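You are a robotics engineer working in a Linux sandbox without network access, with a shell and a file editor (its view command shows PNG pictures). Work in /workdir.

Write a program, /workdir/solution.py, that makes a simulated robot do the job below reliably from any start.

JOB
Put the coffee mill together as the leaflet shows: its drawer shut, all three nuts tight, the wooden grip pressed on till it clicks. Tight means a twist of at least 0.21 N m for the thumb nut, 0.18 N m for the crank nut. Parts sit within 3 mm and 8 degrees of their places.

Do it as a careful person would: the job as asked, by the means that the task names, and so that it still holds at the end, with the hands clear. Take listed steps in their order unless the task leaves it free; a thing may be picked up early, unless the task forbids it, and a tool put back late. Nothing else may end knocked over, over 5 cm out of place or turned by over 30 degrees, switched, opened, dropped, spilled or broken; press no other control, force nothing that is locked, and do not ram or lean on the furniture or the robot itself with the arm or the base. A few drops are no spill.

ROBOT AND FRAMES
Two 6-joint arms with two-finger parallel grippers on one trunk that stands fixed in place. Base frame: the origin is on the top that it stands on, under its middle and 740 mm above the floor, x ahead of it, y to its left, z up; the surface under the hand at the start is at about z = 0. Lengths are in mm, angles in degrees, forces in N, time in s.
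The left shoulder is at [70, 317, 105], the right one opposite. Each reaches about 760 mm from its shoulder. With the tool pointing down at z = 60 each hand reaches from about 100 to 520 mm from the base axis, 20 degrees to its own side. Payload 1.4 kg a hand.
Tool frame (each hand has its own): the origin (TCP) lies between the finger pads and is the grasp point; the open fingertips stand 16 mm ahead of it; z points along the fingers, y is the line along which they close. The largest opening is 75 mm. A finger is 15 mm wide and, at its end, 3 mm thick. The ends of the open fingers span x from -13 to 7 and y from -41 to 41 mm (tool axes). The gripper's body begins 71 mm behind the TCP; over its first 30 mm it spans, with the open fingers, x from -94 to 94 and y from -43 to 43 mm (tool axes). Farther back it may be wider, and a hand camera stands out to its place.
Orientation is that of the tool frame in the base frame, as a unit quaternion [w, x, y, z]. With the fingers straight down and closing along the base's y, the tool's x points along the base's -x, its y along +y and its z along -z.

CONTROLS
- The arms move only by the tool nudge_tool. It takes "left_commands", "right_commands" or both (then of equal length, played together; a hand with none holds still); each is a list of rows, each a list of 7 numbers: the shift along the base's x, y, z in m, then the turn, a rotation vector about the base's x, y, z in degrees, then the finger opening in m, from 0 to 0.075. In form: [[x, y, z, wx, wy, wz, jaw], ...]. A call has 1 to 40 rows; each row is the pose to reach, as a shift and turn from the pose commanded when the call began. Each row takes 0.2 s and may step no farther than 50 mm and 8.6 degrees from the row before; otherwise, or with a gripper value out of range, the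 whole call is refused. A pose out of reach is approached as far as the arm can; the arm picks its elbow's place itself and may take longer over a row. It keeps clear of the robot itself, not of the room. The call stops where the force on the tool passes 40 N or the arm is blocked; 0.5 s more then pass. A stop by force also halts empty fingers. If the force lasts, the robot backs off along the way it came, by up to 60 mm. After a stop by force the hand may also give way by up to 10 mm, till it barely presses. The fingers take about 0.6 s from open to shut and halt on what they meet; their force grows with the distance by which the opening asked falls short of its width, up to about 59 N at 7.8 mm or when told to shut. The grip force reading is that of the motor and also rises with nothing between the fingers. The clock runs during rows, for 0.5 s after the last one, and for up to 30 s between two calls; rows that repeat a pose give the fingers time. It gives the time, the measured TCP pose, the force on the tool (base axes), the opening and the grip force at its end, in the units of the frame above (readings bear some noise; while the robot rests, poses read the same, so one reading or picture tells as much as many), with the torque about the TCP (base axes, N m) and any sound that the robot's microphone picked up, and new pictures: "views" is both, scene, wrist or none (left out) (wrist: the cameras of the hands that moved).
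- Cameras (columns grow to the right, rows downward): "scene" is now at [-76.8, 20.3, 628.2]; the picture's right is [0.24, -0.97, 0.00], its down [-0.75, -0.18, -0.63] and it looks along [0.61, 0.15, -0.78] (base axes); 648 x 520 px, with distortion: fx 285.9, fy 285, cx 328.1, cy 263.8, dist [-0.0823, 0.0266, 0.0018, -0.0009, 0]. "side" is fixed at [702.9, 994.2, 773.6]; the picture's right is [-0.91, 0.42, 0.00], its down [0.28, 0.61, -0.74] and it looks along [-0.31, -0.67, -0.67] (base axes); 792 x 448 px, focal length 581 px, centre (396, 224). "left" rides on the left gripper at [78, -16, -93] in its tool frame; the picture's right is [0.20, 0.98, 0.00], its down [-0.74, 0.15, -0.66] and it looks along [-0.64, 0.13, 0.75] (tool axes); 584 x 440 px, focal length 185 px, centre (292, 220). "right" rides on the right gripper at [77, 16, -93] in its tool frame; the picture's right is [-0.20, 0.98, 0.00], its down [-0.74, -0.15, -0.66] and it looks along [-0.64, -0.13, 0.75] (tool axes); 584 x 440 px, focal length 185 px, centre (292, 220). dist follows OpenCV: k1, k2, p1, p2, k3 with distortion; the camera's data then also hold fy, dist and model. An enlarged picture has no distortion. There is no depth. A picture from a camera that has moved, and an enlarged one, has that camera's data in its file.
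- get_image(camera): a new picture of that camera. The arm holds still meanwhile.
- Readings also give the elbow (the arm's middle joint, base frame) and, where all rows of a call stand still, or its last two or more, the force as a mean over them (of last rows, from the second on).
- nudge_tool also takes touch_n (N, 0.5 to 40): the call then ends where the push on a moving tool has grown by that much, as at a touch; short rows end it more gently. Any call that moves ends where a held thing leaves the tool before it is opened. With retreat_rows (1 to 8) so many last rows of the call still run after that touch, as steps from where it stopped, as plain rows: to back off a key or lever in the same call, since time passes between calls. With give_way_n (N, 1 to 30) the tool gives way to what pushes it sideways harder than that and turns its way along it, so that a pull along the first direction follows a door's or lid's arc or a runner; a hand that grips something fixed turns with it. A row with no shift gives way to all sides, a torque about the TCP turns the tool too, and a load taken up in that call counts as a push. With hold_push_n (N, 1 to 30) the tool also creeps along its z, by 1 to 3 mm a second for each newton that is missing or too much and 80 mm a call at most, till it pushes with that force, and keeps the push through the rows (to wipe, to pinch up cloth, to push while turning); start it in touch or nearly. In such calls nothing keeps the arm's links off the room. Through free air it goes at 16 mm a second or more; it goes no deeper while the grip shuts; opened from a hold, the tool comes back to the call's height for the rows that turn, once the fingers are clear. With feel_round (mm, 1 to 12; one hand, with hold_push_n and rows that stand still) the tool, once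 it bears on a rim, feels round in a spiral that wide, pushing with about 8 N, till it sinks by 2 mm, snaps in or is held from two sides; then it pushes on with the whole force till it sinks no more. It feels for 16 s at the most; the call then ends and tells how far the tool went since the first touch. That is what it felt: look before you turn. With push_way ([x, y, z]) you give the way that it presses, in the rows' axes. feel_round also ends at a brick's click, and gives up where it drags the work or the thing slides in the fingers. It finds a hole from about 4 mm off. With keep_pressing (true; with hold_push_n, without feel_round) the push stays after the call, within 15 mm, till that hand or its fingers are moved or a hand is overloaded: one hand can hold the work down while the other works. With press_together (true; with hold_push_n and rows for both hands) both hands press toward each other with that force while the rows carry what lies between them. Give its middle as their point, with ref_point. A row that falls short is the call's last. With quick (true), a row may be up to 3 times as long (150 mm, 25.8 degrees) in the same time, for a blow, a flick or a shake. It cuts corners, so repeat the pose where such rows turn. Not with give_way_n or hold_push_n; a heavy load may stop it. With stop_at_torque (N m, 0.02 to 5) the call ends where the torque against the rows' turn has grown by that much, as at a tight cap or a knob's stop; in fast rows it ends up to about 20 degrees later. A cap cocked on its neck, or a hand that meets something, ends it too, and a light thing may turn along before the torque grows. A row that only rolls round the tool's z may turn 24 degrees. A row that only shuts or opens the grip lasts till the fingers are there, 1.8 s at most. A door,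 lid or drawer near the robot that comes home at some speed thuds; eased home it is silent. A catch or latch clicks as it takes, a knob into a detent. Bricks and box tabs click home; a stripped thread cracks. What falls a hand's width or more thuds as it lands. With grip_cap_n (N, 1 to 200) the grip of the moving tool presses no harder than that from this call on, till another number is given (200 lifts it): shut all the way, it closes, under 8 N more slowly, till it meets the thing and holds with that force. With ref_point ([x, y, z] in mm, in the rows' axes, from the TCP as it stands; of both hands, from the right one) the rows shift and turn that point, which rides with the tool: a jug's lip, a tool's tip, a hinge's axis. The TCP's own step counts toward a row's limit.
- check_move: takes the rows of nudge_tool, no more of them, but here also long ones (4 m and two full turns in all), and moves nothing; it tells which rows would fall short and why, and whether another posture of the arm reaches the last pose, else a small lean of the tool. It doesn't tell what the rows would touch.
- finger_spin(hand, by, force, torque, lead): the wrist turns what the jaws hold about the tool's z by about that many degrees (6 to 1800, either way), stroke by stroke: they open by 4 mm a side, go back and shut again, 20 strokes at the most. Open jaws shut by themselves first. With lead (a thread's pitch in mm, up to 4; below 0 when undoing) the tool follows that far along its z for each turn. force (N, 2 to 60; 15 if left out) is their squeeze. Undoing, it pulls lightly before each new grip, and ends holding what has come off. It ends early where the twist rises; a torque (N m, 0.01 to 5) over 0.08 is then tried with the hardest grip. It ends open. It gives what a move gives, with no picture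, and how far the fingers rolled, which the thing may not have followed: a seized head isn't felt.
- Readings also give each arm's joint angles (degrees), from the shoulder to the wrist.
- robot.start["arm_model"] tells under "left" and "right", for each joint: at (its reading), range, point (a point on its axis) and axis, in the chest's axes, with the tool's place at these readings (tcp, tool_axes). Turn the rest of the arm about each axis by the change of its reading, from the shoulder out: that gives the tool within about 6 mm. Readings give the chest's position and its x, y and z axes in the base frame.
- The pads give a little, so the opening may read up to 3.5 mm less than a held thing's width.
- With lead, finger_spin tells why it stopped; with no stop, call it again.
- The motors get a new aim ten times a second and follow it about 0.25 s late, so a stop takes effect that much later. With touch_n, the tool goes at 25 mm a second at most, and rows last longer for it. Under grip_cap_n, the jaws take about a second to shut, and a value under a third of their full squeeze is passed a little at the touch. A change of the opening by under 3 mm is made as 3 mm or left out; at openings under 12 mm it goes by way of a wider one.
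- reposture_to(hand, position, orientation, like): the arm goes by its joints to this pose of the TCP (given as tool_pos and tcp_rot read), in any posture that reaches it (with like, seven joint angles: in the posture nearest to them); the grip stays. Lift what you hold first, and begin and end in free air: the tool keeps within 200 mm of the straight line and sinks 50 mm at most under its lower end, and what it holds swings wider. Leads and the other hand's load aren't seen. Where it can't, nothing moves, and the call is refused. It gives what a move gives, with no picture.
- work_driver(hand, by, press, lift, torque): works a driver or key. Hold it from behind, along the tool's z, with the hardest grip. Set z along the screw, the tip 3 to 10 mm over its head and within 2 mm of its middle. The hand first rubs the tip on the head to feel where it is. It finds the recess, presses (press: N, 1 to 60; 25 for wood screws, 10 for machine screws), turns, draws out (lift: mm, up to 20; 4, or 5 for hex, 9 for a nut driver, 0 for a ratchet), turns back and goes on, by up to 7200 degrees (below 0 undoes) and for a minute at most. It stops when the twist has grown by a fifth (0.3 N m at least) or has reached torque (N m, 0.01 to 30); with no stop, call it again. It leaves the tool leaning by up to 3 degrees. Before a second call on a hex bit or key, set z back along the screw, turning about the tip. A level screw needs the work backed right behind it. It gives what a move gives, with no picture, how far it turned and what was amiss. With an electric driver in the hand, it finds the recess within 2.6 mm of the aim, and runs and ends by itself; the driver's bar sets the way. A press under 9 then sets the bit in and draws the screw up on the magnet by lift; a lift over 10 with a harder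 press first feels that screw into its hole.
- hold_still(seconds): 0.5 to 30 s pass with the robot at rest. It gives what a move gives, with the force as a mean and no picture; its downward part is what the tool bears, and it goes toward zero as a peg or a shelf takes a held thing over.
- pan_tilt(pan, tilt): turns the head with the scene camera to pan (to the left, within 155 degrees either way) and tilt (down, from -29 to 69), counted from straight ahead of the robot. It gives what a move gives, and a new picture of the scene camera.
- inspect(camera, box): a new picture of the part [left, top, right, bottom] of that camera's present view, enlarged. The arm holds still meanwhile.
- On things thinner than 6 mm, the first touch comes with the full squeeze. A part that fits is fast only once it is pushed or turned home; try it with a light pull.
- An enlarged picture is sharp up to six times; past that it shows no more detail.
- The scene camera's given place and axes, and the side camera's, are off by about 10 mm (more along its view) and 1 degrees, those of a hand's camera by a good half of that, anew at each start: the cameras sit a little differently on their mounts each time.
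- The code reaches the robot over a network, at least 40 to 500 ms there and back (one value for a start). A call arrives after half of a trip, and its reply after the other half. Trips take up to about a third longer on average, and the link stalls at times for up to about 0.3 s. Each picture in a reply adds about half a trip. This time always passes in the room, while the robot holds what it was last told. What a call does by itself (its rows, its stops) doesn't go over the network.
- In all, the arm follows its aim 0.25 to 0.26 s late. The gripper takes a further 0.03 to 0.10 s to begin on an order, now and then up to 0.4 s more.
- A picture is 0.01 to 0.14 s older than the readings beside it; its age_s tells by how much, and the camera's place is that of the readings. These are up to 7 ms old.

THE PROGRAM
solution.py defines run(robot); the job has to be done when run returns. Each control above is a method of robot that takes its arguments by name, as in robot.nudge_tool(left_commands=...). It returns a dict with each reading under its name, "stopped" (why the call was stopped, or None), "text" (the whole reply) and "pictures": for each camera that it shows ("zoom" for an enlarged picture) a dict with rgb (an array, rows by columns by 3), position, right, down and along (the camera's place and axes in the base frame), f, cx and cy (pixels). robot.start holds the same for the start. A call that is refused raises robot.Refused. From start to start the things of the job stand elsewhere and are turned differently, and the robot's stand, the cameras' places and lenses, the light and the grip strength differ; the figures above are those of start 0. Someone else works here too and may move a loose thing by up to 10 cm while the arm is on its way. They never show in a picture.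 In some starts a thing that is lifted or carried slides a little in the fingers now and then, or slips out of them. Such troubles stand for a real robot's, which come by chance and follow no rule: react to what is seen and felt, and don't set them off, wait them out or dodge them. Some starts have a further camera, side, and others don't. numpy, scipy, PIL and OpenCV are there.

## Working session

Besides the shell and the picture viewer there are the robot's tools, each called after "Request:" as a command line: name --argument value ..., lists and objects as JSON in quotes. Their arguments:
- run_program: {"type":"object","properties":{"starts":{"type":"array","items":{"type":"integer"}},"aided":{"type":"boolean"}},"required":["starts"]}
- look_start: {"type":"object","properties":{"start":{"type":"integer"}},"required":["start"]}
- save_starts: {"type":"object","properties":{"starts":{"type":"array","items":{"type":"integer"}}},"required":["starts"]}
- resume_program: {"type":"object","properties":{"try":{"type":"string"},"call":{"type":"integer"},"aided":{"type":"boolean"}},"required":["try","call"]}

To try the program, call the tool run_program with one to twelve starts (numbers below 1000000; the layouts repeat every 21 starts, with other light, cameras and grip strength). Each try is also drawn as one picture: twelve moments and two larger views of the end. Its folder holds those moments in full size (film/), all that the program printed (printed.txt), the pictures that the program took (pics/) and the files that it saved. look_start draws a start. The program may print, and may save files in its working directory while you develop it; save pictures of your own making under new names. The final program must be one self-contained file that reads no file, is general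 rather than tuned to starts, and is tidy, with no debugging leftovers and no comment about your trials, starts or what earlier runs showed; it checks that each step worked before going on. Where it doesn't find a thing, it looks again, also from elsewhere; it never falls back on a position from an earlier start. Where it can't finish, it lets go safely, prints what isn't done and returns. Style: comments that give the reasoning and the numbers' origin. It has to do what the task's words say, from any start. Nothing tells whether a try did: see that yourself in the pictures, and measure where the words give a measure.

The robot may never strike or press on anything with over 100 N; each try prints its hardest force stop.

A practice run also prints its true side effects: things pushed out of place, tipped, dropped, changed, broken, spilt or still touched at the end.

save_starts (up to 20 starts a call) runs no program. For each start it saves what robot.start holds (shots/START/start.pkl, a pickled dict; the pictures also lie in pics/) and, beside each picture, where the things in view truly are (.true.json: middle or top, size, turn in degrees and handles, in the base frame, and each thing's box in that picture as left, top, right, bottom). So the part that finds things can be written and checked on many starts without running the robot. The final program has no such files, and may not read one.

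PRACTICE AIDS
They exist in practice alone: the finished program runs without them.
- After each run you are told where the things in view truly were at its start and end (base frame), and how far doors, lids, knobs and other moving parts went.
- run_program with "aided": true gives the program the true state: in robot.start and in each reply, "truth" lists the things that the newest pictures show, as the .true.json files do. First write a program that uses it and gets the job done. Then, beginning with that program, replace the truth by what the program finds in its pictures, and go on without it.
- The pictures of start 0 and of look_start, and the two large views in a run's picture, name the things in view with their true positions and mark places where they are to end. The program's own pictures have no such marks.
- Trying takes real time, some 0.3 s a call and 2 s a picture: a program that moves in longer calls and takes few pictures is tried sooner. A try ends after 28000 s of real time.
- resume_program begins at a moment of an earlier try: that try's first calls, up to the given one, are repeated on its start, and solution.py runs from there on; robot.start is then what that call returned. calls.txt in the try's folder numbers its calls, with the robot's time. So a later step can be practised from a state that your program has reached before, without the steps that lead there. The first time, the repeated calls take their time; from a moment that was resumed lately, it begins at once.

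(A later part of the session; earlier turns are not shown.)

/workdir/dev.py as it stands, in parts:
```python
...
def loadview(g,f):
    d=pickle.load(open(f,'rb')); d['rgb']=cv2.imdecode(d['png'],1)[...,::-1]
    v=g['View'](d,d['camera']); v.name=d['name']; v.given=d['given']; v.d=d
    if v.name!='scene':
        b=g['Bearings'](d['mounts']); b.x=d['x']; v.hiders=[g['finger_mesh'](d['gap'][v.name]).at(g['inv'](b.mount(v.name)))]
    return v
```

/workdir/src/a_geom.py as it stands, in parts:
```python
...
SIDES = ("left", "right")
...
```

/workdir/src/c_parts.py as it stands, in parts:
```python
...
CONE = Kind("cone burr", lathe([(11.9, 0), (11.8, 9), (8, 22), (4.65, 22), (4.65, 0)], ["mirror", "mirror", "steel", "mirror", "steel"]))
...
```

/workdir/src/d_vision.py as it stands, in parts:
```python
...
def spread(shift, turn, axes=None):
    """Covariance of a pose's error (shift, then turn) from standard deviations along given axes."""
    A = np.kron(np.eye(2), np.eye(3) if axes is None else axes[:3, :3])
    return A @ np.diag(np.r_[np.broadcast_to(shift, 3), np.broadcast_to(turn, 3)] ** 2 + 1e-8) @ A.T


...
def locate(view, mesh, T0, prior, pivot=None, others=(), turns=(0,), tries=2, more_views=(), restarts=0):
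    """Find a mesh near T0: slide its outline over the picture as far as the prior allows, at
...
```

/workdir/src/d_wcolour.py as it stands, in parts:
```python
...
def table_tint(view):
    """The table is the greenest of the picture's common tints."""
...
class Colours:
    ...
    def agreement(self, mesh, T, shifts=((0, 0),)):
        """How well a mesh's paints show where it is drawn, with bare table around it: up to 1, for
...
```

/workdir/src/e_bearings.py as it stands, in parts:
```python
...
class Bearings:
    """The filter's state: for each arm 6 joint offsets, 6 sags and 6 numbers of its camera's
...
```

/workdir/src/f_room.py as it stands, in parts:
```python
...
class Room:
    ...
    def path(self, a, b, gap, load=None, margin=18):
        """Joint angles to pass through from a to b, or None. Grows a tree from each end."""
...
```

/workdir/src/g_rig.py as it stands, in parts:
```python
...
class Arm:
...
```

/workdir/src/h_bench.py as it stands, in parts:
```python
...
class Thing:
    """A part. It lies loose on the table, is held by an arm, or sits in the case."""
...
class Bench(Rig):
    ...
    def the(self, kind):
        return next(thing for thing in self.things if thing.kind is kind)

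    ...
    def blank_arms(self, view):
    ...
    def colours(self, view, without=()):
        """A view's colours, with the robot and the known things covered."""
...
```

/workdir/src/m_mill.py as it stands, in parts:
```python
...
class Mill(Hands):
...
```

View /workdir/tmp/a.png

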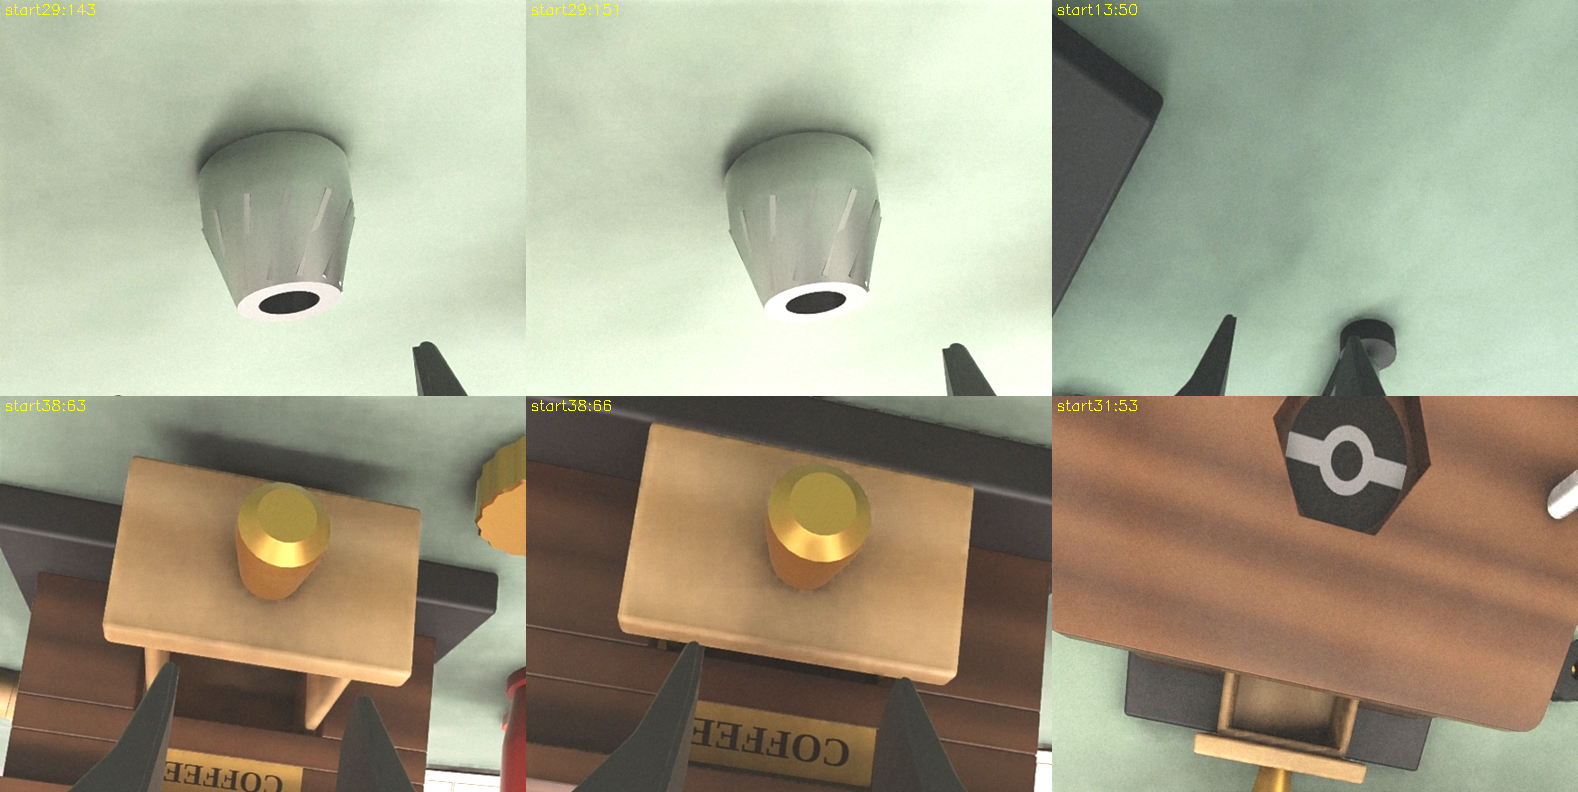

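```bash
cd /workdir && cat src/d_wcolour.py | sed -n 1,175p; cat dev.py | head -60; cat tmp/fake.py
```

```text
# --------------------------------------------------------------------------------------
# Colour. Light and colour cast differ from camera to camera, so a pixel's tint (log red/green,
# log blue/green, log green) is counted from the table's. Each paint is the box of tints that
# its faces were measured to have.
# --------------------------------------------------------------------------------------

DARK = ((0.07, 0.07, -1.6), (0.15, 0.15, -0.45))
PALE_WOOD = ((0.20, -0.27, -0.8), (0.40, -0.12, 0.4))
YELLOW = ((0.10, -0.60, -0.8), (0.38, -0.25, 0.7))
PAINTS = {"table": ((-0.02, -0.03, -1.0), (0.035, 0.035, 0.5)),
          "black": DARK, "iron": DARK, "plinth": DARK,
          "steel": ((0.07, 0.07, -0.3), (0.14, 0.14, 0.6)),
          "mirror": ((-0.02, -0.02, -1.0), (0.045, 0.045, -0.25)),      # bright steel mirrors the table in its sides
          "white": ((0.065, -0.02, -0.5), (0.14, 0.06, 0.6)),
          "beech": PALE_WOOD, "oak": PALE_WOOD,
          "brass": YELLOW, "bronze": YELLOW,
          "walnut": ((0.22, -0.14, -1.4), (0.45, 0.03, -0.25)),
          "red": ((0.50, -0.02, -1.7), (1.20, 0.15, -0.4)),
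          "blue": ((-0.40, 0.30, -0.9), (-0.05, 0.80, 0.3))}
TINT_BLUR = vec(0.03, 0.03, 0.15)


def tints(view):
    logs = np.log(cv2.GaussianBlur(view.rgb.astype(np.float32), (0, 0), 1.0) + 6)
    return np.dstack([logs[..., 0] - logs[..., 1], logs[..., 2] - logs[..., 1], logs[..., 1]])


def table_tint(view):
    """The table is the greenest of the picture's common tints."""
    tint = tints(view)[::4, ::4].reshape(-1, 3)
    counts, reds, blues = np.histogram2d(tint[:, 0], tint[:, 1], 100, [[-0.5, 0.5], [-0.6, 0.4]])
    counts = ndimage.gaussian_filter(counts, 1.5)
    peaks = np.argwhere((counts == ndimage.maximum_filter(counts, 7)) & (counts > 0.06 * counts.max()))
    red, blue = peaks[peaks.sum(1).argmin()]
    return np.median(tint[np.abs(tint[:, :2] - (reds[red], blues[blue]) - 0.005).max(1) < 0.03], 0)


def fill(mask, view, points, faces=None, grow=0.0):
    """Mark where a mesh, or else the hull of some points, shows in a view, `grow` mm wider."""
    local = view.local(points)
    ahead = local[:, 2] > 15
    if ahead.sum() < 3:
        return
    at = np.round(np.clip(view.pixels(local), -5000, 5000)).astype(np.int32)
    width = int(min(2 * grow * view.f / np.median(local[ahead, 2]), 200))
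    for corners in [cv2.convexHull(at[ahead])] if faces is None else at[faces[ahead[faces].all(1)]]:
        cv2.fillConvexPoly(mask, corners, 1)
        if width > 1:
            cv2.polylines(mask, [corners], True, 1, width)


class Colours:
    """What the pixels of a view look like. Those of `covered` tell nothing, since the robot or a
    known thing shows there; those of `beyond` lie past the table's edge."""

    def __init__(self, view, table):
        self.view, self.tint, self._likeness = view, tints(view) - table, {}
        # The table is brighter in some places than in others.
        sample = self.tint[::6, ::6].reshape(-1, 3)
        self.tint[..., 2] -= np.median(np.r_[np.zeros(300), sample[np.abs(sample[:, :2]).max(1) < 0.04, 2]])
        self.covered, self.beyond = view.blind.copy(), np.ones_like(view.blind)
        green = cv2.findNonZero(cv2.morphologyEx((self.like("table") > 0.7).astype(np.uint8), cv2.MORPH_OPEN, np.ones((7, 7))))
        self.table_hull = np.zeros((0, 2), np.int32) if green is None else cv2.convexHull(green)[:, 0]
        if len(self.table_hull):
            cv2.fillConvexPoly(self.beyond, self.table_hull, 0)

    def like(self, paint):
        if PAINTS[paint] not in self._likeness:
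            low, high = np.array(PAINTS[paint], np.float32)
            out = np.maximum(np.maximum(low - self.tint, self.tint - high), 0) / TINT_BLUR.astype(np.float32)
            self._likeness[PAINTS[paint]] = np.exp(-0.5 * np.einsum("ijk,ijk->ij", out, out))
        return self._likeness[PAINTS[paint]]

    def blobs(self, least=50.0):
        """Patches of over `least` square mm that are neither table nor known, as pixels; largest first."""
        strange = ((self.like("table") < 0.4) & (self.covered == 0) & (self.beyond == 0)).astype(np.uint8)
        count, labels, stats, middles = cv2.connectedComponentsWithStats(cv2.morphologyEx(strange, cv2.MORPH_OPEN, np.ones((2, 2))))
        areas = stats[:, 4] * (self.view.local(self.view.on_level(middles, 0))[:, 2] / self.view.f) ** 2
        return [np.argwhere(labels == k)[:, ::-1] for k in 1 + np.argsort(-areas[1:]) if areas[k] > least]

    def area(self, paint, blob):
        """The square mm of a blob that show a paint."""
        depth = self.view.local(self.view.on_level(blob.mean(0), 0))[2]
        return self.like(paint)[blob[:, 1], blob[:, 0]].sum() * (depth / self.view.f) ** 2

    def agreement(self, mesh, T, shifts=((0, 0),)):
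        """How well a mesh's paints show where it is drawn, with bare table around it: up to 1, for
        each of these shifts in pixels. Also the share of it that is in sight."""
        view = self.view
        points, paints, _ = patches(view, mesh, T, count=70)
        known = np.isin(paints, list(PAINTS))
        inner, paints = view.project(apply(T, points[known])), paints[known]
        hull = cv2.convexHull(np.clip(view.project(apply(T, mesh.points)), -5000, 5000).astype(np.float32))[:, 0]
        if len(inner) < 5 or len(hull) < 3:
            return np.zeros(len(shifts)), np.zeros(len(shifts))
        ends = np.cumsum(np.linalg.norm(hull - np.roll(hull, 1, 0), axis=1))
        outer = np.column_stack([np.interp(np.arange(32) / 32 * ends[-1], ends, hull[:, k], period=ends[-1]) for k in (0, 1)])
        away = outer - outer.mean(0)
        lengths = np.linalg.norm(away, axis=1, keepdims=True) + 1e-9
        outer += away / lengths * (2 + 0.12 * lengths.mean())

        def looked_up(at):
            spots = np.round(at + np.asarray(shifts)[:, None]).astype(int)
            x, y = np.clip(spots, 0, view.size.astype(int) - 1).transpose(2, 0, 1)
            return x, y, view.inside(spots, 0) & (self.covered[y, x] == 0)

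        x, y, open_ = looked_up(inner)
        own = np.zeros(x.shape)
        for paint in set(paints):
            own[:, paints == paint] = self.like(paint)[y[:, paints == paint], x[:, paints == paint]]
        inside = ((1.3 * own - 0.3 - 0.4 * self.like("table")[y, x] * (paints != "mirror")) * open_).sum(1) / (open_.sum(1) + 0.05 * len(inner))
        shown = open_.mean(1)
        x, y, open_ = looked_up(outer)
        open_ &= self.beyond[y, x] == 0
        main = max(sorted(set(paints)), key=lambda paint: (paint != "mirror") * (paints == paint).sum())
        outside = ((self.like("table")[y, x] - self.like(main)[y, x]) * open_).sum(1) / (open_.sum(1) + 3)
        return 0.6 * inside + 0.45 * outside, shown

    def guess(self, kind, stance, blob):
        """The best poses of a thing on this blob by its colours: (agreement, pose), best first."""
        view, middle = self.view, apply(stance, kind.middle) * (1, 1, 0)
        centre = view.on_level(blob.mean(0), 0)
        size = kind.radius * view.f / view.local(centre)[2]
        stride = max(size / 6, 1.5)
        spots = np.unique(np.round(blob[::int(stride)] / stride), axis=0) * stride
        spots = np.unique(np.vstack([spots + stride * vec(i, j) for i in (-2, 0, 2) for j in (-2, 0, 2)]), axis=0)
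        spots = spots[::len(spots) // 3000 + 1]
        period = kind.period if abs(stance[2, 2]) > 0.9 else 360
        found = []
        for yaw in range(0, period or 1, 15):
            at = centre
            # The perspective changes over a large blob, so the mesh is drawn again where it did best.
            for _ in range(2):
                T = flat(*at[:2], yaw) @ pose(-middle) @ stance
                score, shown = self.agreement(kind.mesh, T, spots - view.project(at))
                score *= np.clip(shown / 0.6, 0, 1)
                before, at = at, view.on_level(spots[score.argmax()], 0)
                if norm(at - before) < 25:
                    break
            found.append((float(score.max()), shifted(T, at - before)))
        found.sort(key=lambda pair: -pair[0])
        return [(score, T) for k, (score, T) in enumerate(found)
                if all(abs(wrap(rotvec(T @ inv(P))[2], period or 1)) > 20 for _, P in found[:k])]

    def straight_feet(self, length):
        """Poses of boards that face the camera: where the table ends on a straight line of this length."""
        view, bare = self.view, (self.like("table") > 0.5).astype(np.uint8)
        inner = cv2.erode(1 - self.beyond, np.ones((9, 9))) & (1 - self.covered)
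        ends = cv2.dilate(bare, np.ones((3, 3))) & (1 - bare) & inner
        points = view.on_level(np.argwhere(ends)[:, ::-1], 0)
        points = points[np.linalg.norm(points, axis=1) < 1200]
        # Along a line, its edge counts for it, bare table against it, and what is covered neither way.
        support = np.where(cv2.dilate(ends, np.ones((3, 3))), 1, np.where(self.covered, 0.2, -bare.astype(float))).astype(np.float32)
        marks, window = np.arange(-1200, 1200, 10.0), round(length / 10)
        stencil = np.r_[-np.ones(3), np.ones(window), -np.ones(3)] / window
        found = []
        for yaw in range(0, 180, 2):
            counts, offsets = np.histogram(points @ along(yaw + 90), np.arange(-1200, 1200, 5))
            for k in np.argsort(-counts)[:3]:
                line = np.outer(marks, along(yaw)) + (offsets[k] + 2.5) * along(yaw + 90)
                at = view.project(line)
                score = np.convolve(view.sample(at, support) * view.inside(at), stencil, "same")
                T = flat(*line[score.argmax(), :2], yaw)
                found.append((score.max(), T if T[:3, 1] @ (T[:3, 3] - view.camera[:3, 3]) > 0 else T @ flat(0, 0, 180)))
        kept = []
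        for score, T in sorted(found, key=lambda pair: -pair[0]):
            if score > 0.35 and all(distance > 70 or angle > 15 for distance, angle in (apart(T, P) for P in kept)):
                kept.append(T)
        return kept[:5]
import sys,pickle,glob,json,os
def load(*names):
    g={}
    for n in names:
        exec(compile(open(f'/workdir/src/{n}.py').read(),n,'exec'),g)
    return g
import numpy as np, cv2
np.set_printoptions(precision=2,suppress=True,linewidth=200)
def draw(g,view,items,scale=1,img=None,gain=1.0,count=900):
    im=cv2.resize(np.clip(view.rgb*gain,0,255).astype(np.uint8),None,fx=scale,fy=scale,interpolation=cv2.INTER_CUBIC) if img is None else img
    cols=[(0,255,0),(255,0,255),(0,255,255),(255,255,0),(255,128,0)]
    for k,(m,T) in enumerate(items):
        e,s=g['outline'](view,m,T,[x for j,x in enumerate(items) if j!=k],count)
        if not len(e): continue
        P,_=g['edge_points'](m,e,s); at=(view.project(g['apply'](T,P))+0.5)*scale-0.5
        at=np.round(at).astype(int); ok=(at[:,0]>=0)&(at[:,1]>=0)&(at[:,0]<im.shape[1])&(at[:,1]<im.shape[0]); at=at[ok]
        im[at[:,1],at[:,0]]=cols[k%5]
        if scale>1: im[np.minimum(at[:,1]+1,im.shape[0]-1),at[:,0]]=cols[k%5]
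    return im
def grid(ims,cols,out='/workdir/tmp/a.png'):
    h=max(i.shape[0] for i in ims); w=max(i.shape[1] for i in ims); rows=(len(ims)+cols-1)//cols
    W=np.zeros((rows*h,cols*w,3),np.uint8)
    for k,i in enumerate(ims): W[k//cols*h:k//cols*h+i.shape[0],k%cols*w:k%cols*w+i.shape[1]]=i
    cv2.imwrite(out,W[...,::-1])
def things(t):
    out={}
    for x in t: out[x['name']+('2' if x['name'] in out else '')]=x
    return out
CORE=('a_geom','b_mesh','c_parts','d_vision','e_bearings','f_room','g_rig')
def loadview(g,f):
    d=pickle.load(open(f,'rb')); d['rgb']=cv2.imdecode(d['png'],1)[...,::-1]
    v=g['View'](d,d['camera']); v.name=d['name']; v.given=d['given']; v.d=d
    if v.name!='scene':
        b=g['Bearings'](d['mounts']); b.x=d['x']; v.hiders=[g['finger_mesh'](d['gap'][v.name]).at(g['inv'](b.mount(v.name)))]
    return v
import dev,json,sys,time,glob,os,pickle,numpy as np
g=dev.load(*[os.path.basename(f)[:-3] for f in sorted(glob.glob('/workdir/src/[a-w]_*.py'))]); globals().update(g)
src=open('/workdir/src/x_dev.py').read(); exec(src[src.index('NAMES='):src.index('def true_pose')])
L=json.load(open('/workdir/layouts.json'))
```

```bash
cd /workdir && cat src/c_parts.py; cat tmp/sim.py simall
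```

```text
# --------------------------------------------------------------------------------------
# The mill's parts. Sizes were measured by fitting these meshes to enlarged pictures.
# A part's frame lies at the bottom of its bore, z up. For keeping clear of it, a part is a
# few upright blocks: (x, y, half length, half width, rounding, bottom, top).
# --------------------------------------------------------------------------------------

CASE_TOP, HEX_FLOOR, STUD_OUT, STUD_TOP = 89.0, 81.0, 60.0, 109.0
SPINDLE_FOOT, SPINDLE_LENGTH, SQUARE_TOP = 65.0, 141.0, 128.0
SPINDLE_IN_BLOCK, CRANK_THROW = 10.0, 70.0


def post(radius, low, high, x=0.0, y=0.0):
    return x, y, 0, 0, radius, low, high


def slab(x0, x1, y0, y1, low, high, rounding=0.0):
    return (x0 + x1) / 2, (y0 + y1) / 2, (x1 - x0) / 2 - rounding, (y1 - y0) / 2 - rounding, rounding, low, high


def ring(radius, height, paint):
    """Its edges are chamfered, so they show 0.65 mm inside its true height."""
    return lathe([(radius, 0.65), (radius, height - 0.65), (4.8, height - 0.65), (4.8, 0.65)], paint)


def stadium(x0, x1, radius):
    return np.array([vec(x, 0) + radius * along(a + turn)[:2] for x, turn in ((x1, 0), (x0, 180))
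                     for a in np.linspace(-90, 90, 13)])


def case_mesh():
    plate = rounded(156, 120, 6)
    recess = polygon(37.1, 6, 6)[[0, 1, 1, 1, 1, 2, 2, 2, 2, 3, 3, 4, 4, 4, 4, 5, 5, 5, 5, 0]] + plate * 1e-5
    stud = lathe([(3.9, CASE_TOP), (3.9, STUD_TOP - 1), (2.9, STUD_TOP)], "steel", False, 24)
    return join([cuboid(-75.5, 75.5, -79.7, 63.7, 0, 14, "plinth"),
                 cuboid(-65.8, -30.3, -54.9, 54.9, 14, 54, "walnut"), cuboid(30.3, 65.8, -54.9, 54.9, 14, 54, "walnut"),
                 cuboid(-30.3, 30.3, 45, 54.9, 14, 54, "walnut"),
                 cuboid(-65.8, 65.8, -54.9, 54.9, 54, 79, "walnut"), cuboid(-25, 25, -55.4, -54.9, 64.8, 75.3, "label"),
                 loft([level(plate, 81.2), level(plate, CASE_TOP), level(recess, CASE_TOP), level(recess, 79)], "walnut", True),
                 lathe([(7.9, 81), (7.9, 81.2), (4.25, 81.2), (4.25, 81)], "steel"),
                 stud.at(flat(STUD_OUT, 0)), stud.at(flat(-STUD_OUT, 0))])


def drawer_mesh():
    outer = np.array([(-27.5, 0), (27.5, 0), (27.5, 96), (-27.5, 96)])
    inner = np.array([(-24.1, 3.8), (24.1, 3.8), (24.1, 92.6), (-24.1, 92.6)])
    knob = lathe([(7.45, 0), (9.55, 19.5), (6, 22.5)], "brass", False, 24)
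    return join([loft([level(outer, 0), level(outer, 35.4), level(inner, 35.4), level(inner, 4.9)], "beech"),
                 cuboid(-35, 35, -7.5, 0, 0, 43.6, "beech"), knob.at(pose((0, -7.5, 23.8), rx(90)))])


def hopper_mesh():
    cup = lathe([(28.9, 0), (28.9, 5.2), (25.1, 5.2), (28.1, 22), (29, 58.3), (25.5, 58.3), (23.5, 20), (20, 0)], "red")
    lug = prism(stadium(20, STUD_OUT, 14.9), 0, 5.2, "red") + lathe([(4.9, 5.2), (4.9, 5.21)], "red", False).at(flat(STUD_OUT, 0))
    return join([cup, lug, lug.at(flat(0, 0, 180))])


def crank_mesh():
    hub = circle(11.9, 32)
    hole = polygon(7.2, 4, 32, 45)[np.arange(32) - 4]
    pin = lathe([(10.9, 0), (10.9, 10), (4, 10), (4, 28)], ["iron", "iron", "steel"], False)
    return join([loft([level(hub, 0), level(hub, 13.6), level(hole, 13.6), level(hole, 0)], "iron", True),
                 cuboid(9.6, CRANK_THROW - 8.4, -7, 7, 0, 10, "iron"), pin.at(flat(CRANK_THROW, 0))])


def spindle_mesh():
    return join([lathe([(4, 0), (4, 14), (8, 14), (8, 18)], "steel", False, 24),
                 prism(polygon(6, 4, 4, 45), 18, SQUARE_TOP, "steel"),
                 lathe([(3, SQUARE_TOP), (3, SPINDLE_LENGTH - 0.8), (2.2, SPINDLE_LENGTH)], "steel", False, 24)])


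def leaflet_mesh():
    """An A3 board that leans back on a prop."""
    return cuboid(-210, 210, 0, 2, 0, 300, "paper").at(pose(R=rx(-30)))


class Kind:
    """A sort of part. `period` is the turn after which it looks the same, 0 if it is round. A knurled
    part is pictured with a `margin` around it, so that its ridges stay within a pixel of its round mesh."""

    def __init__(self, name, mesh, blocks=None, period=0, margin=0):
        self.name, self.mesh, self.period, self.margin = name, mesh, period, margin
        low, high = mesh.points.min(0), mesh.points.max(0)
        self.middle, self.height = (low + high) / 2, high[2]
        self.radius = float(np.linalg.norm(mesh.points[:, :2] - self.middle[:2], axis=1).max())
        self.blocks = np.array(blocks or [post(self.radius, 0, self.height)], float)
        # Its main paint, and the area that this shows from above and a little aside.
        facing = np.maximum(mesh.normals @ unit((0.3, -0.3, 1)), 0) * mesh.areas * (mesh.paints != "mirror")
        self.paint_area, self.paint = max((facing[mesh.paints == paint].sum(), str(paint)) for paint in set(mesh.paints))
        self.stances = [np.eye(4)]


CASE = Kind("mill case", case_mesh(), [slab(-76, 76, -80, 64, 0, 14), slab(-66, 66, -55, 55, 14, 81),
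                                       slab(-78, 78, -60, 60, 81, CASE_TOP, 6),
                                       post(4, CASE_TOP, STUD_TOP, STUD_OUT), post(4, CASE_TOP, STUD_TOP, -STUD_OUT)], 360)
LEAFLET = Kind("leaflet", leaflet_mesh(), [slab(-215, 215, 14 * k - 3, 200, 0, 27 * (k + 1)) for k in range(10)], 360)
BLOCK = Kind("spindle's block", prism(rounded(60.2, 60.2, 2, 3), 0, 25.5, "beech"), [slab(-30, 30, -30, 30, 0, 26)], 90)
DRAWER = Kind("drawer", drawer_mesh(), [slab(-27.5, -24, 0, 96, 0, 36), slab(24, 27.5, 0, 96, 0, 36), slab(-27.5, 27.5, 92, 96, 0, 36),
                                        slab(-27.5, 27.5, 0, 96, 0, 5), slab(-35, 35, -7.6, 0, 0, 44), slab(-9.4, 9.4, -30, -7, 14, 33.3)], 360)
BURR = Kind("outer burr", loft([level(polygon(35.4, 6), 0), level(polygon(35.4, 6), 21), level(circle(13.9), 21),
                                level(circle(14.1), 0)], ["mirror", "steel", "mirror", "steel"], True), period=60)
SPINDLE = Kind("spindle", spindle_mesh(), [post(8, 14, 18), post(4, 0, SQUARE_TOP), post(3, SQUARE_TOP, SPINDLE_LENGTH)], 90)
WASHER = Kind("thrust washer", ring(9.5, 8, "bronze"))
CONE = Kind("cone burr", lathe([(11.9, 0), (11.8, 9), (8, 22), (4.65, 22), (4.65, 0)], ["mirror", "mirror", "steel", "mirror", "steel"]))
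SLEEVE = Kind("sleeve", ring(9, 27, "white"))
HOPPER = Kind("hopper", hopper_mesh(), [post(29, 0, 58.5), slab(-75, 75, -15, 15, 0, 5.2, 15)], 180)
THUMB_NUT = Kind("thumb nut", lathe([(8, 0), (8, 4.8), (14.4, 4.8), (14.4, 13.8), (4.4, 13.8), (4.4, 0)], ["brass"] + ["black"] * 5), margin=50)
COVER = Kind("hopper cover", lathe([(23.7, 0), (23.7, 7), (29, 7), (29, 16), (4.8, 16), (4.8, 0)], "black"))
GRIND_RING = Kind("grind ring", ring(18.5, 12, "brass"))
LOCK_RING = Kind("lock ring", ring(13, 8, "blue"))
CRANK = Kind("crank arm", crank_mesh(), [post(12, 0, 14), slab(0, CRANK_THROW, -7, 7, 0, 10),
                                         post(11, 0, 10, CRANK_THROW), post(4, 10, 28, CRANK_THROW)], 360)
CRANK_NUT = Kind("crank nut", lathe([(13.7, 0.5), (13.7, 13), (13, 14.3), (10.2, 17.3), (7, 19.1), (2, 20)], ["mirror"] + ["steel"] * 4, False), margin=60)
GRIP = Kind("wooden grip", lathe([(4, 10), (4.5, 0), (12, 0), (12, 20.1), (13.9, 26), (12.9, 33), (6.8, 38)], ["black"] + ["beech"] * 2 + ["oak"] * 3, False))
GRIP.stances = [pose((0, 0, 12), ry(85.5))]

# --------------------------------------------------------------------------------------
# The hand, in the tool frame. A finger is a plate that widens and thickens toward its root.
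# Its sections were fitted to the hand camera's pictures: z; the front edge's x at the inner and
# outer face; the back edge's x; how far the inner face stands back; the thickness.
# --------------------------------------------------------------------------------------

FINGER = np.array([(-60, 11.8, 7.2, -88, 3.5, 26), (-50, 11.8, 7.2, -63.8, 2.95, 21.7), (-28, 11.9, 7.4, -44, 1.75, 12.5),
                   (-11.9, 8, 5.7, -29.7, 0.75, 7.55), (2.4, 10.5, 5.7, -17.3, 0.1, 5), (15.3, 5.4, 5.4, -5.5, 0.1, 2.85)])
FINGER_TIP = vec(0, 0, 15.3)


def finger_mesh(gap):
    """Both fingers at an opening. They are matt black, so only their outline shows."""
    loops = np.array([[(inner, back_off, z), (outer, thick, z), (back, back_off + 3.1 - 0.1 * z, z), (back, back_off, z)]
                      for z, inner, outer, back, back_off, thick in FINGER])
    one = loft(loops + (0, gap / 2, 0), "black")
    both = one + Mesh(one.points * (1, -1, 1), one.faces[:, ::-1], one.paints)
    both.creased[:] = False
    return both
"""Kinematic dry run of the whole job with perfect sight."""
from tmp.fake import *
import traceback
LEAF=pickle.load(open('/workdir/tmp/leaf.pkl','rb'))
def true_pose(t):
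    k,off=NAMES[t['name']]
    if k is GRIP: return flat(*t['centre'][:2],t['yaw'])@pose(-apply(GRIP.stances[0],GRIP.middle)*(1,1,0))@GRIP.stances[0]
    return flat(*t['centre'][:2],t['yaw'],t['foot_top_z'][0])@pose((*off,0))
OUT=[]
def say(*a): OUT.append(' '.join(map(str,a))); V and print(*a,flush=True)
class Fake(Mill):
    def __init__(s,k,jig=0):
        T,table,start,mounts=LEAF[k]; s.robot=None; s.arms={x:Arm(x,s) for x in SIDES}; s.take(start); s.bearings=Bearings(mounts); s.things=[]; s.table=table; s.clock=0; s.width={}; s.refuted=[]
        rng=np.random.default_rng(jig); G=flat(*rng.normal(0,6,2),rng.normal(0,1)) if jig else np.eye(4)
        for t in L[str(k)]:
            th=Thing(NAMES[t['name']][0],G@true_pose(t),s); s.things.append(th)
            if th.kind is CASE: s.bearings.forget_case(th.lying,1,1)
            if th.kind is SPINDLE: s.things.append(Thing(BLOCK,flat(*th.lying[:2,3],yaw_of(th.lying)),s))
        s.things.append(Thing(LEAFLET,T,s))
    def survey(s):
        for arm in s.arms.values():
            arm.line(shifted(arm.T,20*Z)); arm.follow([arm.true_q,solve_arm(arm.side,parked(arm.side,arm.q[0]))],rest=1)
        s.park()
    def check_things(s): s.clock+=1.5
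    def find_case(s,name): s.clock+=1; return True
    def sight_loose(s,t,name): s.clock+=1; return (None,Fit(t.T))
    def lay(s,*a): pass
    def sight_tilt(s,*a): pass
    def sight_seated(s,t,*a): s.clock+=1; return Fit(t.T)
    def sight_held(s,arm,*a,**k): s.clock+=1; return Fit(arm.held.T)
    def close_on(s,arm,grasp,*a): s.width[arm.side]=grasp.width; return Mill.close_on(s,arm,grasp,*a)
    def reach_crank(s,way): s.width[way.side]=way.grasp.width; say('      crank hold',D(way),'crank %.0f'%s.crank); return Mill.reach_crank(s,way)
    def rake(s,t,way): s.width[way.side]=0; say('      RAKE',t.kind.name,D(way)); Mill.rake(s,t,way)
    def stroked(s,nut,arm,helper,k): pass
    def screw(s,nut,way,helper=None): say('      screw',D(way)); s.turns=0; s.span=way.extra; Mill.screw(s,nut,way,helper)
    def take_thing(s,t,way): say('      take',t.kind.name,D(way),t.middle[:2]); Mill.take_thing(s,t,way)
    def put_down(s,arm,way): say('      PUT DOWN',arm.held.kind.name,way.goal[:2,3]); Mill.put_down(s,arm,way)
    def slide_case(s,way): say('      SLIDE',D(way),s.bearings.case()[:2,3],round(yaw_of(s.bearings.case())),'->',way.goal[:2,3],round(yaw_of(way.goal))); Mill.slide_case(s,way)
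    def swing_crank(s,g,b): say('      SWING %.0f'%s.crank,g); Mill.swing_crank(s,g,b)
    def troubled(s,t): say('   TROUBLE',t,[f.name for f in traceback.extract_tb(t.__traceback__)][1:])
def D(x): return '(%s lean %.0f sc %.0f %s)'%(x.side,math.degrees(math.acos(np.clip(-x.grasp.tool[2,2],-1,1))),x.score,x.extra if np.isscalar(x.extra) else '')
def play(self,aims,jaws=None,pressing=False,**o):
    b=self.rig; jaws=np.broadcast_to(self.jaw if jaws is None else jaws,len(aims)); b.clock+=0.2*len(aims)+0.8; prev=self.aim; f=3 if o.get('quick') else 1
    who=[x.name for x in traceback.extract_stack()][-5:-1]
    for A in aims:
        d,a=apart(prev,A); prev=A
        if d>50*f or a>8.6*f: say('   STEP TOO LONG',round(d),round(a,1),who)
        if slack(self.side,A)<-4 : say('   REACH',round(slack(self.side,A)),who); break
    self.aim=self.read=aims[-1]; self.q=solve_arm(self.side,self.aim); self.jaw=float(jaws[-1])
    if self.jaw>self.gap or self.jaw>b.width.get(self.side,0): self.gap=self.jaw
    else: self.gap=max(b.width.get(self.side,0)-1,0)
    self.twist=0.05
    if o.get('quick'): b.turns+=b.span/360; self.twist=0.4 if b.turns>6 else 0.05
    other=self.other; g=least_gap(b.arm_balls(self.side,self.true_q,self.gap),b.arm_balls(other.side,other.true_q,other.gap))
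    if g<0: say('   ARMS TOUCH',round(g),who)
    return dict(text='click')
Arm.play=play
g['print']=lambda *a:None
def go(k,jig=0):
    OUT.clear(); b=Fake(k,jig); t0=time.process_time(); ok=True
    for step in b.steps():
        say('  ',step[0],'%.0fs cpu %.0f'%(b.clock,time.process_time()-t0))
        try: b.insist(*step[1:])
        except Trouble as e: say('FAILED',step[0],e); ok=False; break
        except Exception: say('CRASH',traceback.format_exc()); ok=False; break
    if ok: b.stand_clear()
    txt='\n'.join(OUT); open(f'/workdir/tmp/sim{k}.txt','w').write(txt+'\n')
    print(k,'OK' if ok else OUT[-1][-600:],'sim %.0f cpu %.0f'%(b.clock,time.process_time()-t0),{w:txt.count(w) for w in ('PUT DOWN','RAKE','SLIDE','SWING','TROUBLE','TOO LONG','REACH','TOUCH') if w in txt},flush=True)
    return b
V=False
if __name__=='__main__':
    V=len(sys.argv)==2
    for k in sys.argv[1:]: go(*map(int,k.split(':')))
#!/bin/bash
cd /workdir; A=(); B=(); i=0; for k in "$@"; do if ((i%2)); then B+=($k); else A+=($k); fi; i=$((i+1)); done
./py tmp/sim.py "${A[@]}" "" > tmp/o1.txt 2>/dev/null & ./py tmp/sim.py "${B[@]}" "" > tmp/o2.txt 2>/dev/null; wait; cat tmp/o1.txt tmp/o2.txt | sort -n | cut -c1-200
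```

```bash
cd /workdir && cat src/d_vision.py | sed -n 60,299p; cat > tmp/re.py <<'E'
from tmp.fake import *
def bench(f):
    """a Mill around a saved view"""
    v=dev.loadview(g,f); d=v.d; b=Mill.__new__(Mill); b.robot=None; b.bearings=Bearings(d['mounts']); b.bearings.x=d['x'].copy(); b.bearings.P=d['P'].astype(float)
    b.arms={s:Arm(s,b) for s in SIDES}
    for s,a in b.arms.items(): a.q=d['q'][s]; a.gap=d['gap'][s]
    K={k.name:k for k in g.values() if isinstance(k,Kind)}; b.things=[Thing(K[n],T,b) for n,T in d['things']]
    run=os.path.dirname(f); b.table_tints={}
    for x in sorted(glob.glob(run+'/v0[0-3]?.pkl')):
        w=dev.loadview(g,x)
        if w.name not in b.table_tints and w.f<300: b.table_tints[w.name]=table_tint(w)
    b.blank_arms(v); b.look=lambda *a,**k:v; b.given=lambda n:v.given
    return b,v
E
cat > tmp/t.py <<'E'
from tmp.re import *
for n in (138,143,151):
    b,v=bench('runs/032_start29/v%03d.pkl'%n); t=b.the(CONE)
    if v.name not in b.table_tints: b.table_tints[v.name]=table_tint(v)
    fit=locate(v,CONE.mesh,t.T,spread((4,4,1),(.2,.2,6)),t.middle,[],tries=4,restarts=6); c=b.colours(v,[t]); print(n,fit.cover,fit.strain,fit.step,c.agreement(CONE.mesh,fit.T),c.covered.mean(),b.table_tints[v.name],table_tint(v))
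E
./py tmp/t.py
```

```text
            image = np.ascontiguousarray(self.blurred(shrink)[::shrink, ::shrink])
            gx, gy = (cv2.Sobel(image, cv2.CV_32F, *d, scale=1 / 8) for d in ((1, 0), (0, 1)))
            xx, yy, xy = (gx * gx).sum(2), (gy * gy).sum(2), (gx * gy).sum(2)
            full = xx + yy + 16.0 * shrink ** 0.5
            self._grain[shrink] = np.dstack([(xx - yy) / full, 2 * xy / full])
        return self._grain[shrink]


def camera_pose(picture):
    u, _, vt = np.linalg.svd(np.column_stack([picture["right"], picture["down"], picture["along"]]))
    return pose(picture["position"], u @ vt)


def hidden(local_points, solids, tolerance=0.6):
    """Which points lie behind a face of these (points, faces) pairs, all in the camera's frame."""
    found = np.zeros(len(local_points), bool)
    if not len(local_points):
        return found
    distance = np.linalg.norm(local_points, axis=1)
    rays = (local_points / distance[:, None]).astype(np.float32)
    for points, faces in solids:
        a, b, c = points[faces].transpose(1, 0, 2)
        walls = np.stack([np.cross(a, b), np.cross(b, c), np.cross(c, a)])
        volume = (walls[0] * c).sum(1)
        walls, volume = walls[:, volume < -1e-6].astype(np.float32), volume[volume < -1e-6]
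        i, k = np.nonzero((rays @ walls[0].T <= 0) & (rays @ walls[1].T <= 0) & (rays @ walls[2].T <= 0))
        reach = volume[k] / np.minimum((walls[:, k].sum(0) * rays[i]).sum(1), -1e-9)
        found[i[reach < distance[i] - tolerance]] = True
    return found


def solids_in(view, mesh, T, others):
    placed = [(mesh, T)] + list(others)
    return [(view.local(apply(P, m.points)), m.faces) for m, P in placed] + [(m.points, m.faces) for m in view.hiders]


def outline(view, mesh, T, others=(), count=350):
    """Points spread evenly along the mesh's visible edges: (edge number, share of its length)."""
    local = view.local(apply(T, mesh.points))
    eye = apply(inv(T), view.camera[:3, 3])
    front = ((eye - mesh.points[mesh.faces[:, 0]]) * mesh.normals).sum(1) > 0
    a, b, left, right = mesh.edges.T
    drawn = (front[left] != front[right]) | (mesh.creased & front[left])
    drawn = np.nonzero(drawn & (local[a, 2] > 12) & (local[b, 2] > 12))[0]
    if not len(drawn):
        return drawn, np.zeros(0)
    at = view.pixels(local)
    ends = np.cumsum(np.minimum(np.linalg.norm(at[a[drawn]] - at[b[drawn]], axis=1), 900) + 1e-9)
    marks = np.arange(0.5, ends[-1], max(2.0, ends[-1] / (3 * count)))
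    k = np.searchsorted(ends, marks)
    share = 1 - (ends[k] - marks) / np.diff(ends, prepend=0)[k]
    edge = drawn[k]
    points = local[a[edge]] + share[:, None] * (local[b[edge]] - local[a[edge]])
    at = view.pixels(points)
    keep = np.nonzero(view.inside(at, 4) & (view.sample(at, view.blind) == 0))[0]
    keep = keep[np.linspace(0, len(keep) - 1, min(len(keep), 2 * count)).astype(int)]
    keep = keep[~hidden(points[keep], solids_in(view, mesh, T, others))]
    return edge[keep], share[keep]


def patches(view, mesh, T, others=(), count=200):
    """Points spread evenly over the mesh as it shows: the points, their paints, and whether each is in sight."""
    corners = mesh.points[mesh.faces]
    toward = apply(inv(T), view.camera[:3, 3]) - corners[:, 0]
    shown = np.cumsum(np.maximum((toward * mesh.normals).sum(1), 0) * mesh.areas)
    face = np.searchsorted(shown, (np.arange(count) + 0.5) / count * shown[-1])
    points = np.einsum("nk,nkj->nj", np.random.default_rng(0).dirichlet((1, 1, 1), count), corners[face])
    own = ~hidden(view.local(apply(T, points)), solids_in(view, mesh, T, ())[:1])
    local = view.local(apply(T, points[own]))
    seen = (local[:, 2] > 12) & view.inside(view.pixels(local)) & ~hidden(local, solids_in(view, mesh, T, others)[1:])
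    return points[own], mesh.paints[face[own]], seen


def edge_points(mesh, edge, share):
    """The points themselves and their edges' directions, in the mesh's frame."""
    a, b = mesh.points[mesh.edges[edge, 0]], mesh.points[mesh.edges[edge, 1]]
    return a + share[:, None] * (b - a), (b - a) / (np.linalg.norm(b - a, axis=1, keepdims=True) + 1e-12)


def drawn_at(view, T, points, directions):
    """Where edge points fall in the picture, and the unit normals of their edges there."""
    at = view.project(apply(T, points))
    run = view.project(apply(T, points + 0.1 * directions)) - at
    run /= np.linalg.norm(run, axis=1, keepdims=True) + 1e-12
    return at, np.c_[-run[:, 1], run[:, 0]]


def nearest_edges(view, at, normals, reach):
    """For each point, the offset along its normal to the likeliest edge within reach (pixels),
    and how clear that edge is, from 0 to 1."""
    scale = 1 if reach < 8 else 2 if reach < 16 else 4      # a wide search heeds bold edges only
    steps = np.arange(-math.ceil(reach / scale) - 2, math.ceil(reach / scale) + 2.01, 0.5) * scale
    run = np.c_[normals[:, 1], -normals[:, 0]]
    line = at[:, None] + steps[None, :, None] * normals[:, None]
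    profile = sum(view.sample(line + s * run[:, None], view.blurred(scale)) for s in (-2.0, 0.0, 2.0)) / 3
    slope = np.linalg.norm(profile[:, 4:] - profile[:, :-4], axis=2) / 2
    before, here, after = slope[:, :-2], slope[:, 1:-1], slope[:, 2:]
    offsets = steps[3:-3]
    clear = here ** 2 / (here ** 2 + 3.0 ** 2 * scale)
    worth = np.where((here >= before) & (here > after), clear * np.exp(-0.5 * (offsets / (0.6 * reach)) ** 2), 0)
    i, k = np.arange(len(at)), worth.argmax(1)
    fine = 0.25 * (before - after)[i, k] / np.minimum((before - 2 * here + after)[i, k], -1e-6)
    return offsets[k] + scale * np.clip(fine, -0.25, 0.25), np.where(worth[i, k] > 0, clear[i, k], 0)


def best_shifts(view, at, normals, reach, shrink, count=1):
    """The shifts of the whole outline, within reach (pixels), that lay it best on the edges."""
    grain = view.grain(shrink)
    r = int(reach / shrink) + 1
    spots = np.round(at / shrink).astype(int)
    low, high = spots.min(0), spots.max(0) + 1
    template = np.zeros((high[1] - low[1], high[0] - low[0], 2), np.float32)
    np.add.at(template, (spots[:, 1] - low[1], spots[:, 0] - low[0]),
              np.c_[normals[:, 0] ** 2 - normals[:, 1] ** 2, 2 * normals[:, 0] * normals[:, 1]])
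    padded = np.pad(grain, ((r + 1, r + 1), (r + 1, r + 1), (0, 0)))
    window = padded[low[1] + 1:high[1] + 2 * r + 1, low[0] + 1:high[0] + 2 * r + 1]
    score = cv2.matchTemplate(np.ascontiguousarray(window), template, cv2.TM_CCORR) / len(at)
    y, x = np.mgrid[-r:r + 1, -r:r + 1]
    score *= 1 - 0.15 * (x * x + y * y) / r ** 2
    peaks = np.argwhere(score == ndimage.maximum_filter(score, 5))
    peaks = peaks[np.argsort(-score[peaks[:, 0], peaks[:, 1]])[:count]]
    return [(float(score[j, i]), vec(i - r, j - r) * shrink) for j, i in peaks]


def spread(shift, turn, axes=None):
    """Covariance of a pose's error (shift, then turn) from standard deviations along given axes."""
    A = np.kron(np.eye(2), np.eye(3) if axes is None else axes[:3, :3])
    return A @ np.diag(np.r_[np.broadcast_to(shift, 3), np.broadcast_to(turn, 3)] ** 2 + 1e-8) @ A.T


def stepped(T, step, pivot):
    """T after a step (shift, turn about the pivot) in base axes."""
    return shifted(turned(T, step[3:], pivot), step[:3])


def motion_rows(view, world, pivot):
    """How the pixels of these points move with each of a step's six numbers."""
    local = view.local(world)
    dx = np.c_[np.ones(len(local)), np.zeros(len(local)), -local[:, 0] / local[:, 2]]
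    dy = np.c_[np.zeros(len(local)), np.ones(len(local)), -local[:, 1] / local[:, 2]]
    d = np.stack([dx, dy], 1) @ view.camera[:3, :3].T * (view.f / local[:, 2])[:, None, None]
    return np.concatenate([d, np.cross((world - pivot)[:, None], d) * np.pi / 180], 2)


class Fit:
    """A fitted pose: its covariance, and the share of the outline that lies on real edges."""

    def __init__(self, T, cover=0.0, count=0, covariance=None, step=None, strain=0.0):
        self.T, self.cover, self.count, self.covariance = T, cover, count, covariance
        self.step, self.strain = np.zeros(6) if step is None else step, strain

    @property
    def p(self):
        return self.T[:3, 3]

    def merit(self):
        return self.cover - 0.004 * self.strain ** 2


def refine(views, mesh, T0, prior, pivot, others=(), step=None, reaches=(7, 5, 3.5, 2.5, 2), count=350):
    """Gauss-Newton on the distances between the drawn and the seen edges, held toward T0 by the prior."""
    step = np.zeros(6) if step is None else step.copy()
    stiffness = np.linalg.inv(prior)
    fit = Fit(T0)
    for round_, reach in enumerate(reaches):
        T = stepped(T0, step, pivot)
        if round_ in (0, len(reaches) - 3):
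            marks = [edge_points(mesh, *outline(view, mesh, T, others, count)) for view in views]
        rows, misses, clears = [], [], []
        for view, (points, directions) in zip(views, marks):
            if len(points):
                at, normals = drawn_at(view, T, points, directions)
                miss, clear = nearest_edges(view, at, normals, reach)
                rows.append(np.einsum("nk,nkj->nj", normals, motion_rows(view, apply(T, points), pivot + step[:3])))
                misses.append(miss)
                clears.append(clear)
        if sum(map(len, misses)) < 12:
            return Fit(T)
        J, miss, clear = np.vstack(rows), np.concatenate(misses), np.concatenate(clears)
        change = np.zeros(6)
        for _ in range(4):
            left = miss - J @ change
            # Neighbouring points err alike, so all of them together count as 60 of 0.5 px each.
            weight = clear / (1 + (left / (0.3 * reach)) ** 2) ** 2 * min(1, 60 / len(miss)) / max(0.5, reach / 8) ** 2
            information = J.T @ (J * weight[:, None]) + stiffness
            change = np.linalg.solve(information, J.T @ (weight * miss) - stiffness @ step)
        step += change
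        cover = float(np.mean(clear * np.exp(-0.5 * ((miss - J @ change) / 1.2) ** 2)))
        fit = Fit(stepped(T0, step, pivot), cover, len(miss), np.linalg.inv(information), step,
                  float(np.sqrt(step @ stiffness @ step)))
    return fit


def locate(view, mesh, T0, prior, pivot=None, others=(), turns=(0,), tries=2, more_views=(), restarts=0):
    """Find a mesh near T0: slide its outline over the picture as far as the prior allows, at
    each of the turns about its own axis, then refine the best places from coarse to fine.
    Restarts shake the best fit loose from where it may have caught on the wrong edges."""
    pivot = apply(T0, mesh.points.mean(0)) if pivot is None else pivot
    starts = []
    for turn in turns:
        T = T0 @ pose(R=rz(turn))
        points, directions = edge_points(mesh, *outline(view, mesh, T, others, 200))
        if len(points) < 12:
            continue
        rows = motion_rows(view, apply(T, points), pivot)
        G = rows.mean(0)
        scatter = G @ prior @ G.T + np.eye(2) * 0.01
        reach = min(3 * math.sqrt(np.linalg.eigvalsh(scatter)[1]) + 3, 300)
        gain = prior @ G.T @ np.linalg.inv(scatter)
        # What a shift can't mend: how far the outline may still be warped, in pixels.
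        rest = prior - gain @ G @ prior
        warp = math.sqrt(np.einsum("nki,ij,nkj->", rows, rest, rows) / len(rows))
        # The outline is tried nearer and farther too, along the way it warps most.
        root = np.linalg.cholesky(rest + 1e-9 * np.eye(6))
        worst = root @ np.linalg.svd(rows.reshape(-1, 6) @ root, full_matrices=False)[2][0]
        for share in (0,) if warp < 2 else (0, -1.2, 1.2) if warp < 6 else (0, -0.7, 0.7, -1.4, 1.4, -2.1, 2.1):
            at, normals = drawn_at(view, stepped(T, share * worst, pivot), points, directions)
            seen = view.inside(at)
            if seen.sum() >= 12:
                shrink = 4 if warp > 6 else 2 if warp > 2 or reach > 60 and np.ptp(at, axis=0).max() > 70 else 1
                starts += [(score * (1 - 0.02 * share ** 2), T, share * worst + gain @ shift, warp)
                           for score, shift in best_shifts(view, at[seen], normals[seen], reach, shrink, tries)]
    starts.sort(key=lambda start: -start[0])
    fits = [refine([view, *more_views], mesh, T, prior, pivot, others, step,
                   [r for r in (24, 16, 11) if r < 2 * warp] + [7, 5, 3.5, 2.5, 2])
            for score, T, step, warp in starts[:tries] if score > 0.6 * starts[0][0]]
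    best = max(fits, key=Fit.merit, default=Fit(T0))
    dice = np.random.default_rng(0)
    for attempt in range(restarts if fits else 0):
        # Two starts that end at one well covered place are enough.
        if best.cover > 0.6 and sum(fit.cover > best.cover - 0.03 for fit in fits) >= 2:
            break
        origin = stepped(best.T, np.r_[-best.step[:3], 0, 0, 0], pivot)
        origin = stepped(origin, np.r_[0, 0, 0, -best.step[3:]], pivot)
        shake = np.linalg.cholesky(prior) @ dice.normal(0, 0.25 + 0.25 * (attempt % 3), 6)
        # The outline's middle stays where it was found; only its warp changes.
        fits.append(refine([view, *more_views], mesh, origin, prior, pivot, others, best.step + shake - gain @ G @ shake,
                           [r for r in (32, 24, 16, 16, 11, 11) if r < 3 * warp] + [7, 7, 5, 3.5, 2.5, 2], 200))
        best = max(fits, key=Fit.merit)
    return bestTraceback (most recent call last):
  File "/workdir/tmp/t.py", line 1, in <module>
    from tmp.re import *
  File "/workdir/tmp/re.py", line 1, in <module>
    from tmp.fake import *
  File "/workdir/tmp/fake.py", line 1, in <module>
    import dev,json,sys,time,glob,os,pickle,numpy as np
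  File "/workdir/dev.py", line 1, in <module>
    import sys,pickle,glob,json,os
    __all__.extend([x for x in dir() if re.match("[A-Z][A-Z0-9_]+$", x)])
AttributeError: module 're' has no attribute 'match' (consider renaming '/workdir/tmp/re.py' since it has the same name as the standard library module named 're' and prevents importing that standard library module)
```

```bash
cd /workdir && mv tmp/re.py tmp/rv.py && sed -i 's/tmp.re /tmp.rv /' tmp/t.py && ./py tmp/t.py
```

```text
138 0.031165964313726847 2.859196742069093 [10.23  4.12  0.76 -0.   -0.   -0.29] (array([0.48]), array([1.])) 0.11948941469489414 [-0.06 -0.12  5.25] [-0.06 -0.12  5.25]
143 0.6572437782901285 3.5165407386613174 [-1.1   3.98  3.17  0.19 -0.04 -3.13] (array([0.93]), array([1.])) 0.12840130759651308 [-0.06 -0.12  5.16] [-0.06 -0.12  5.16]
151 0.6512278257289571 3.684342184273775 [-1.2   3.91  3.3   0.21 -0.04 -4.09] (array([0.92]), array([1.])) 0.12688356164383563 [-0.06 -0.12  5.24] [-0.06 -0.12  5.24]
```

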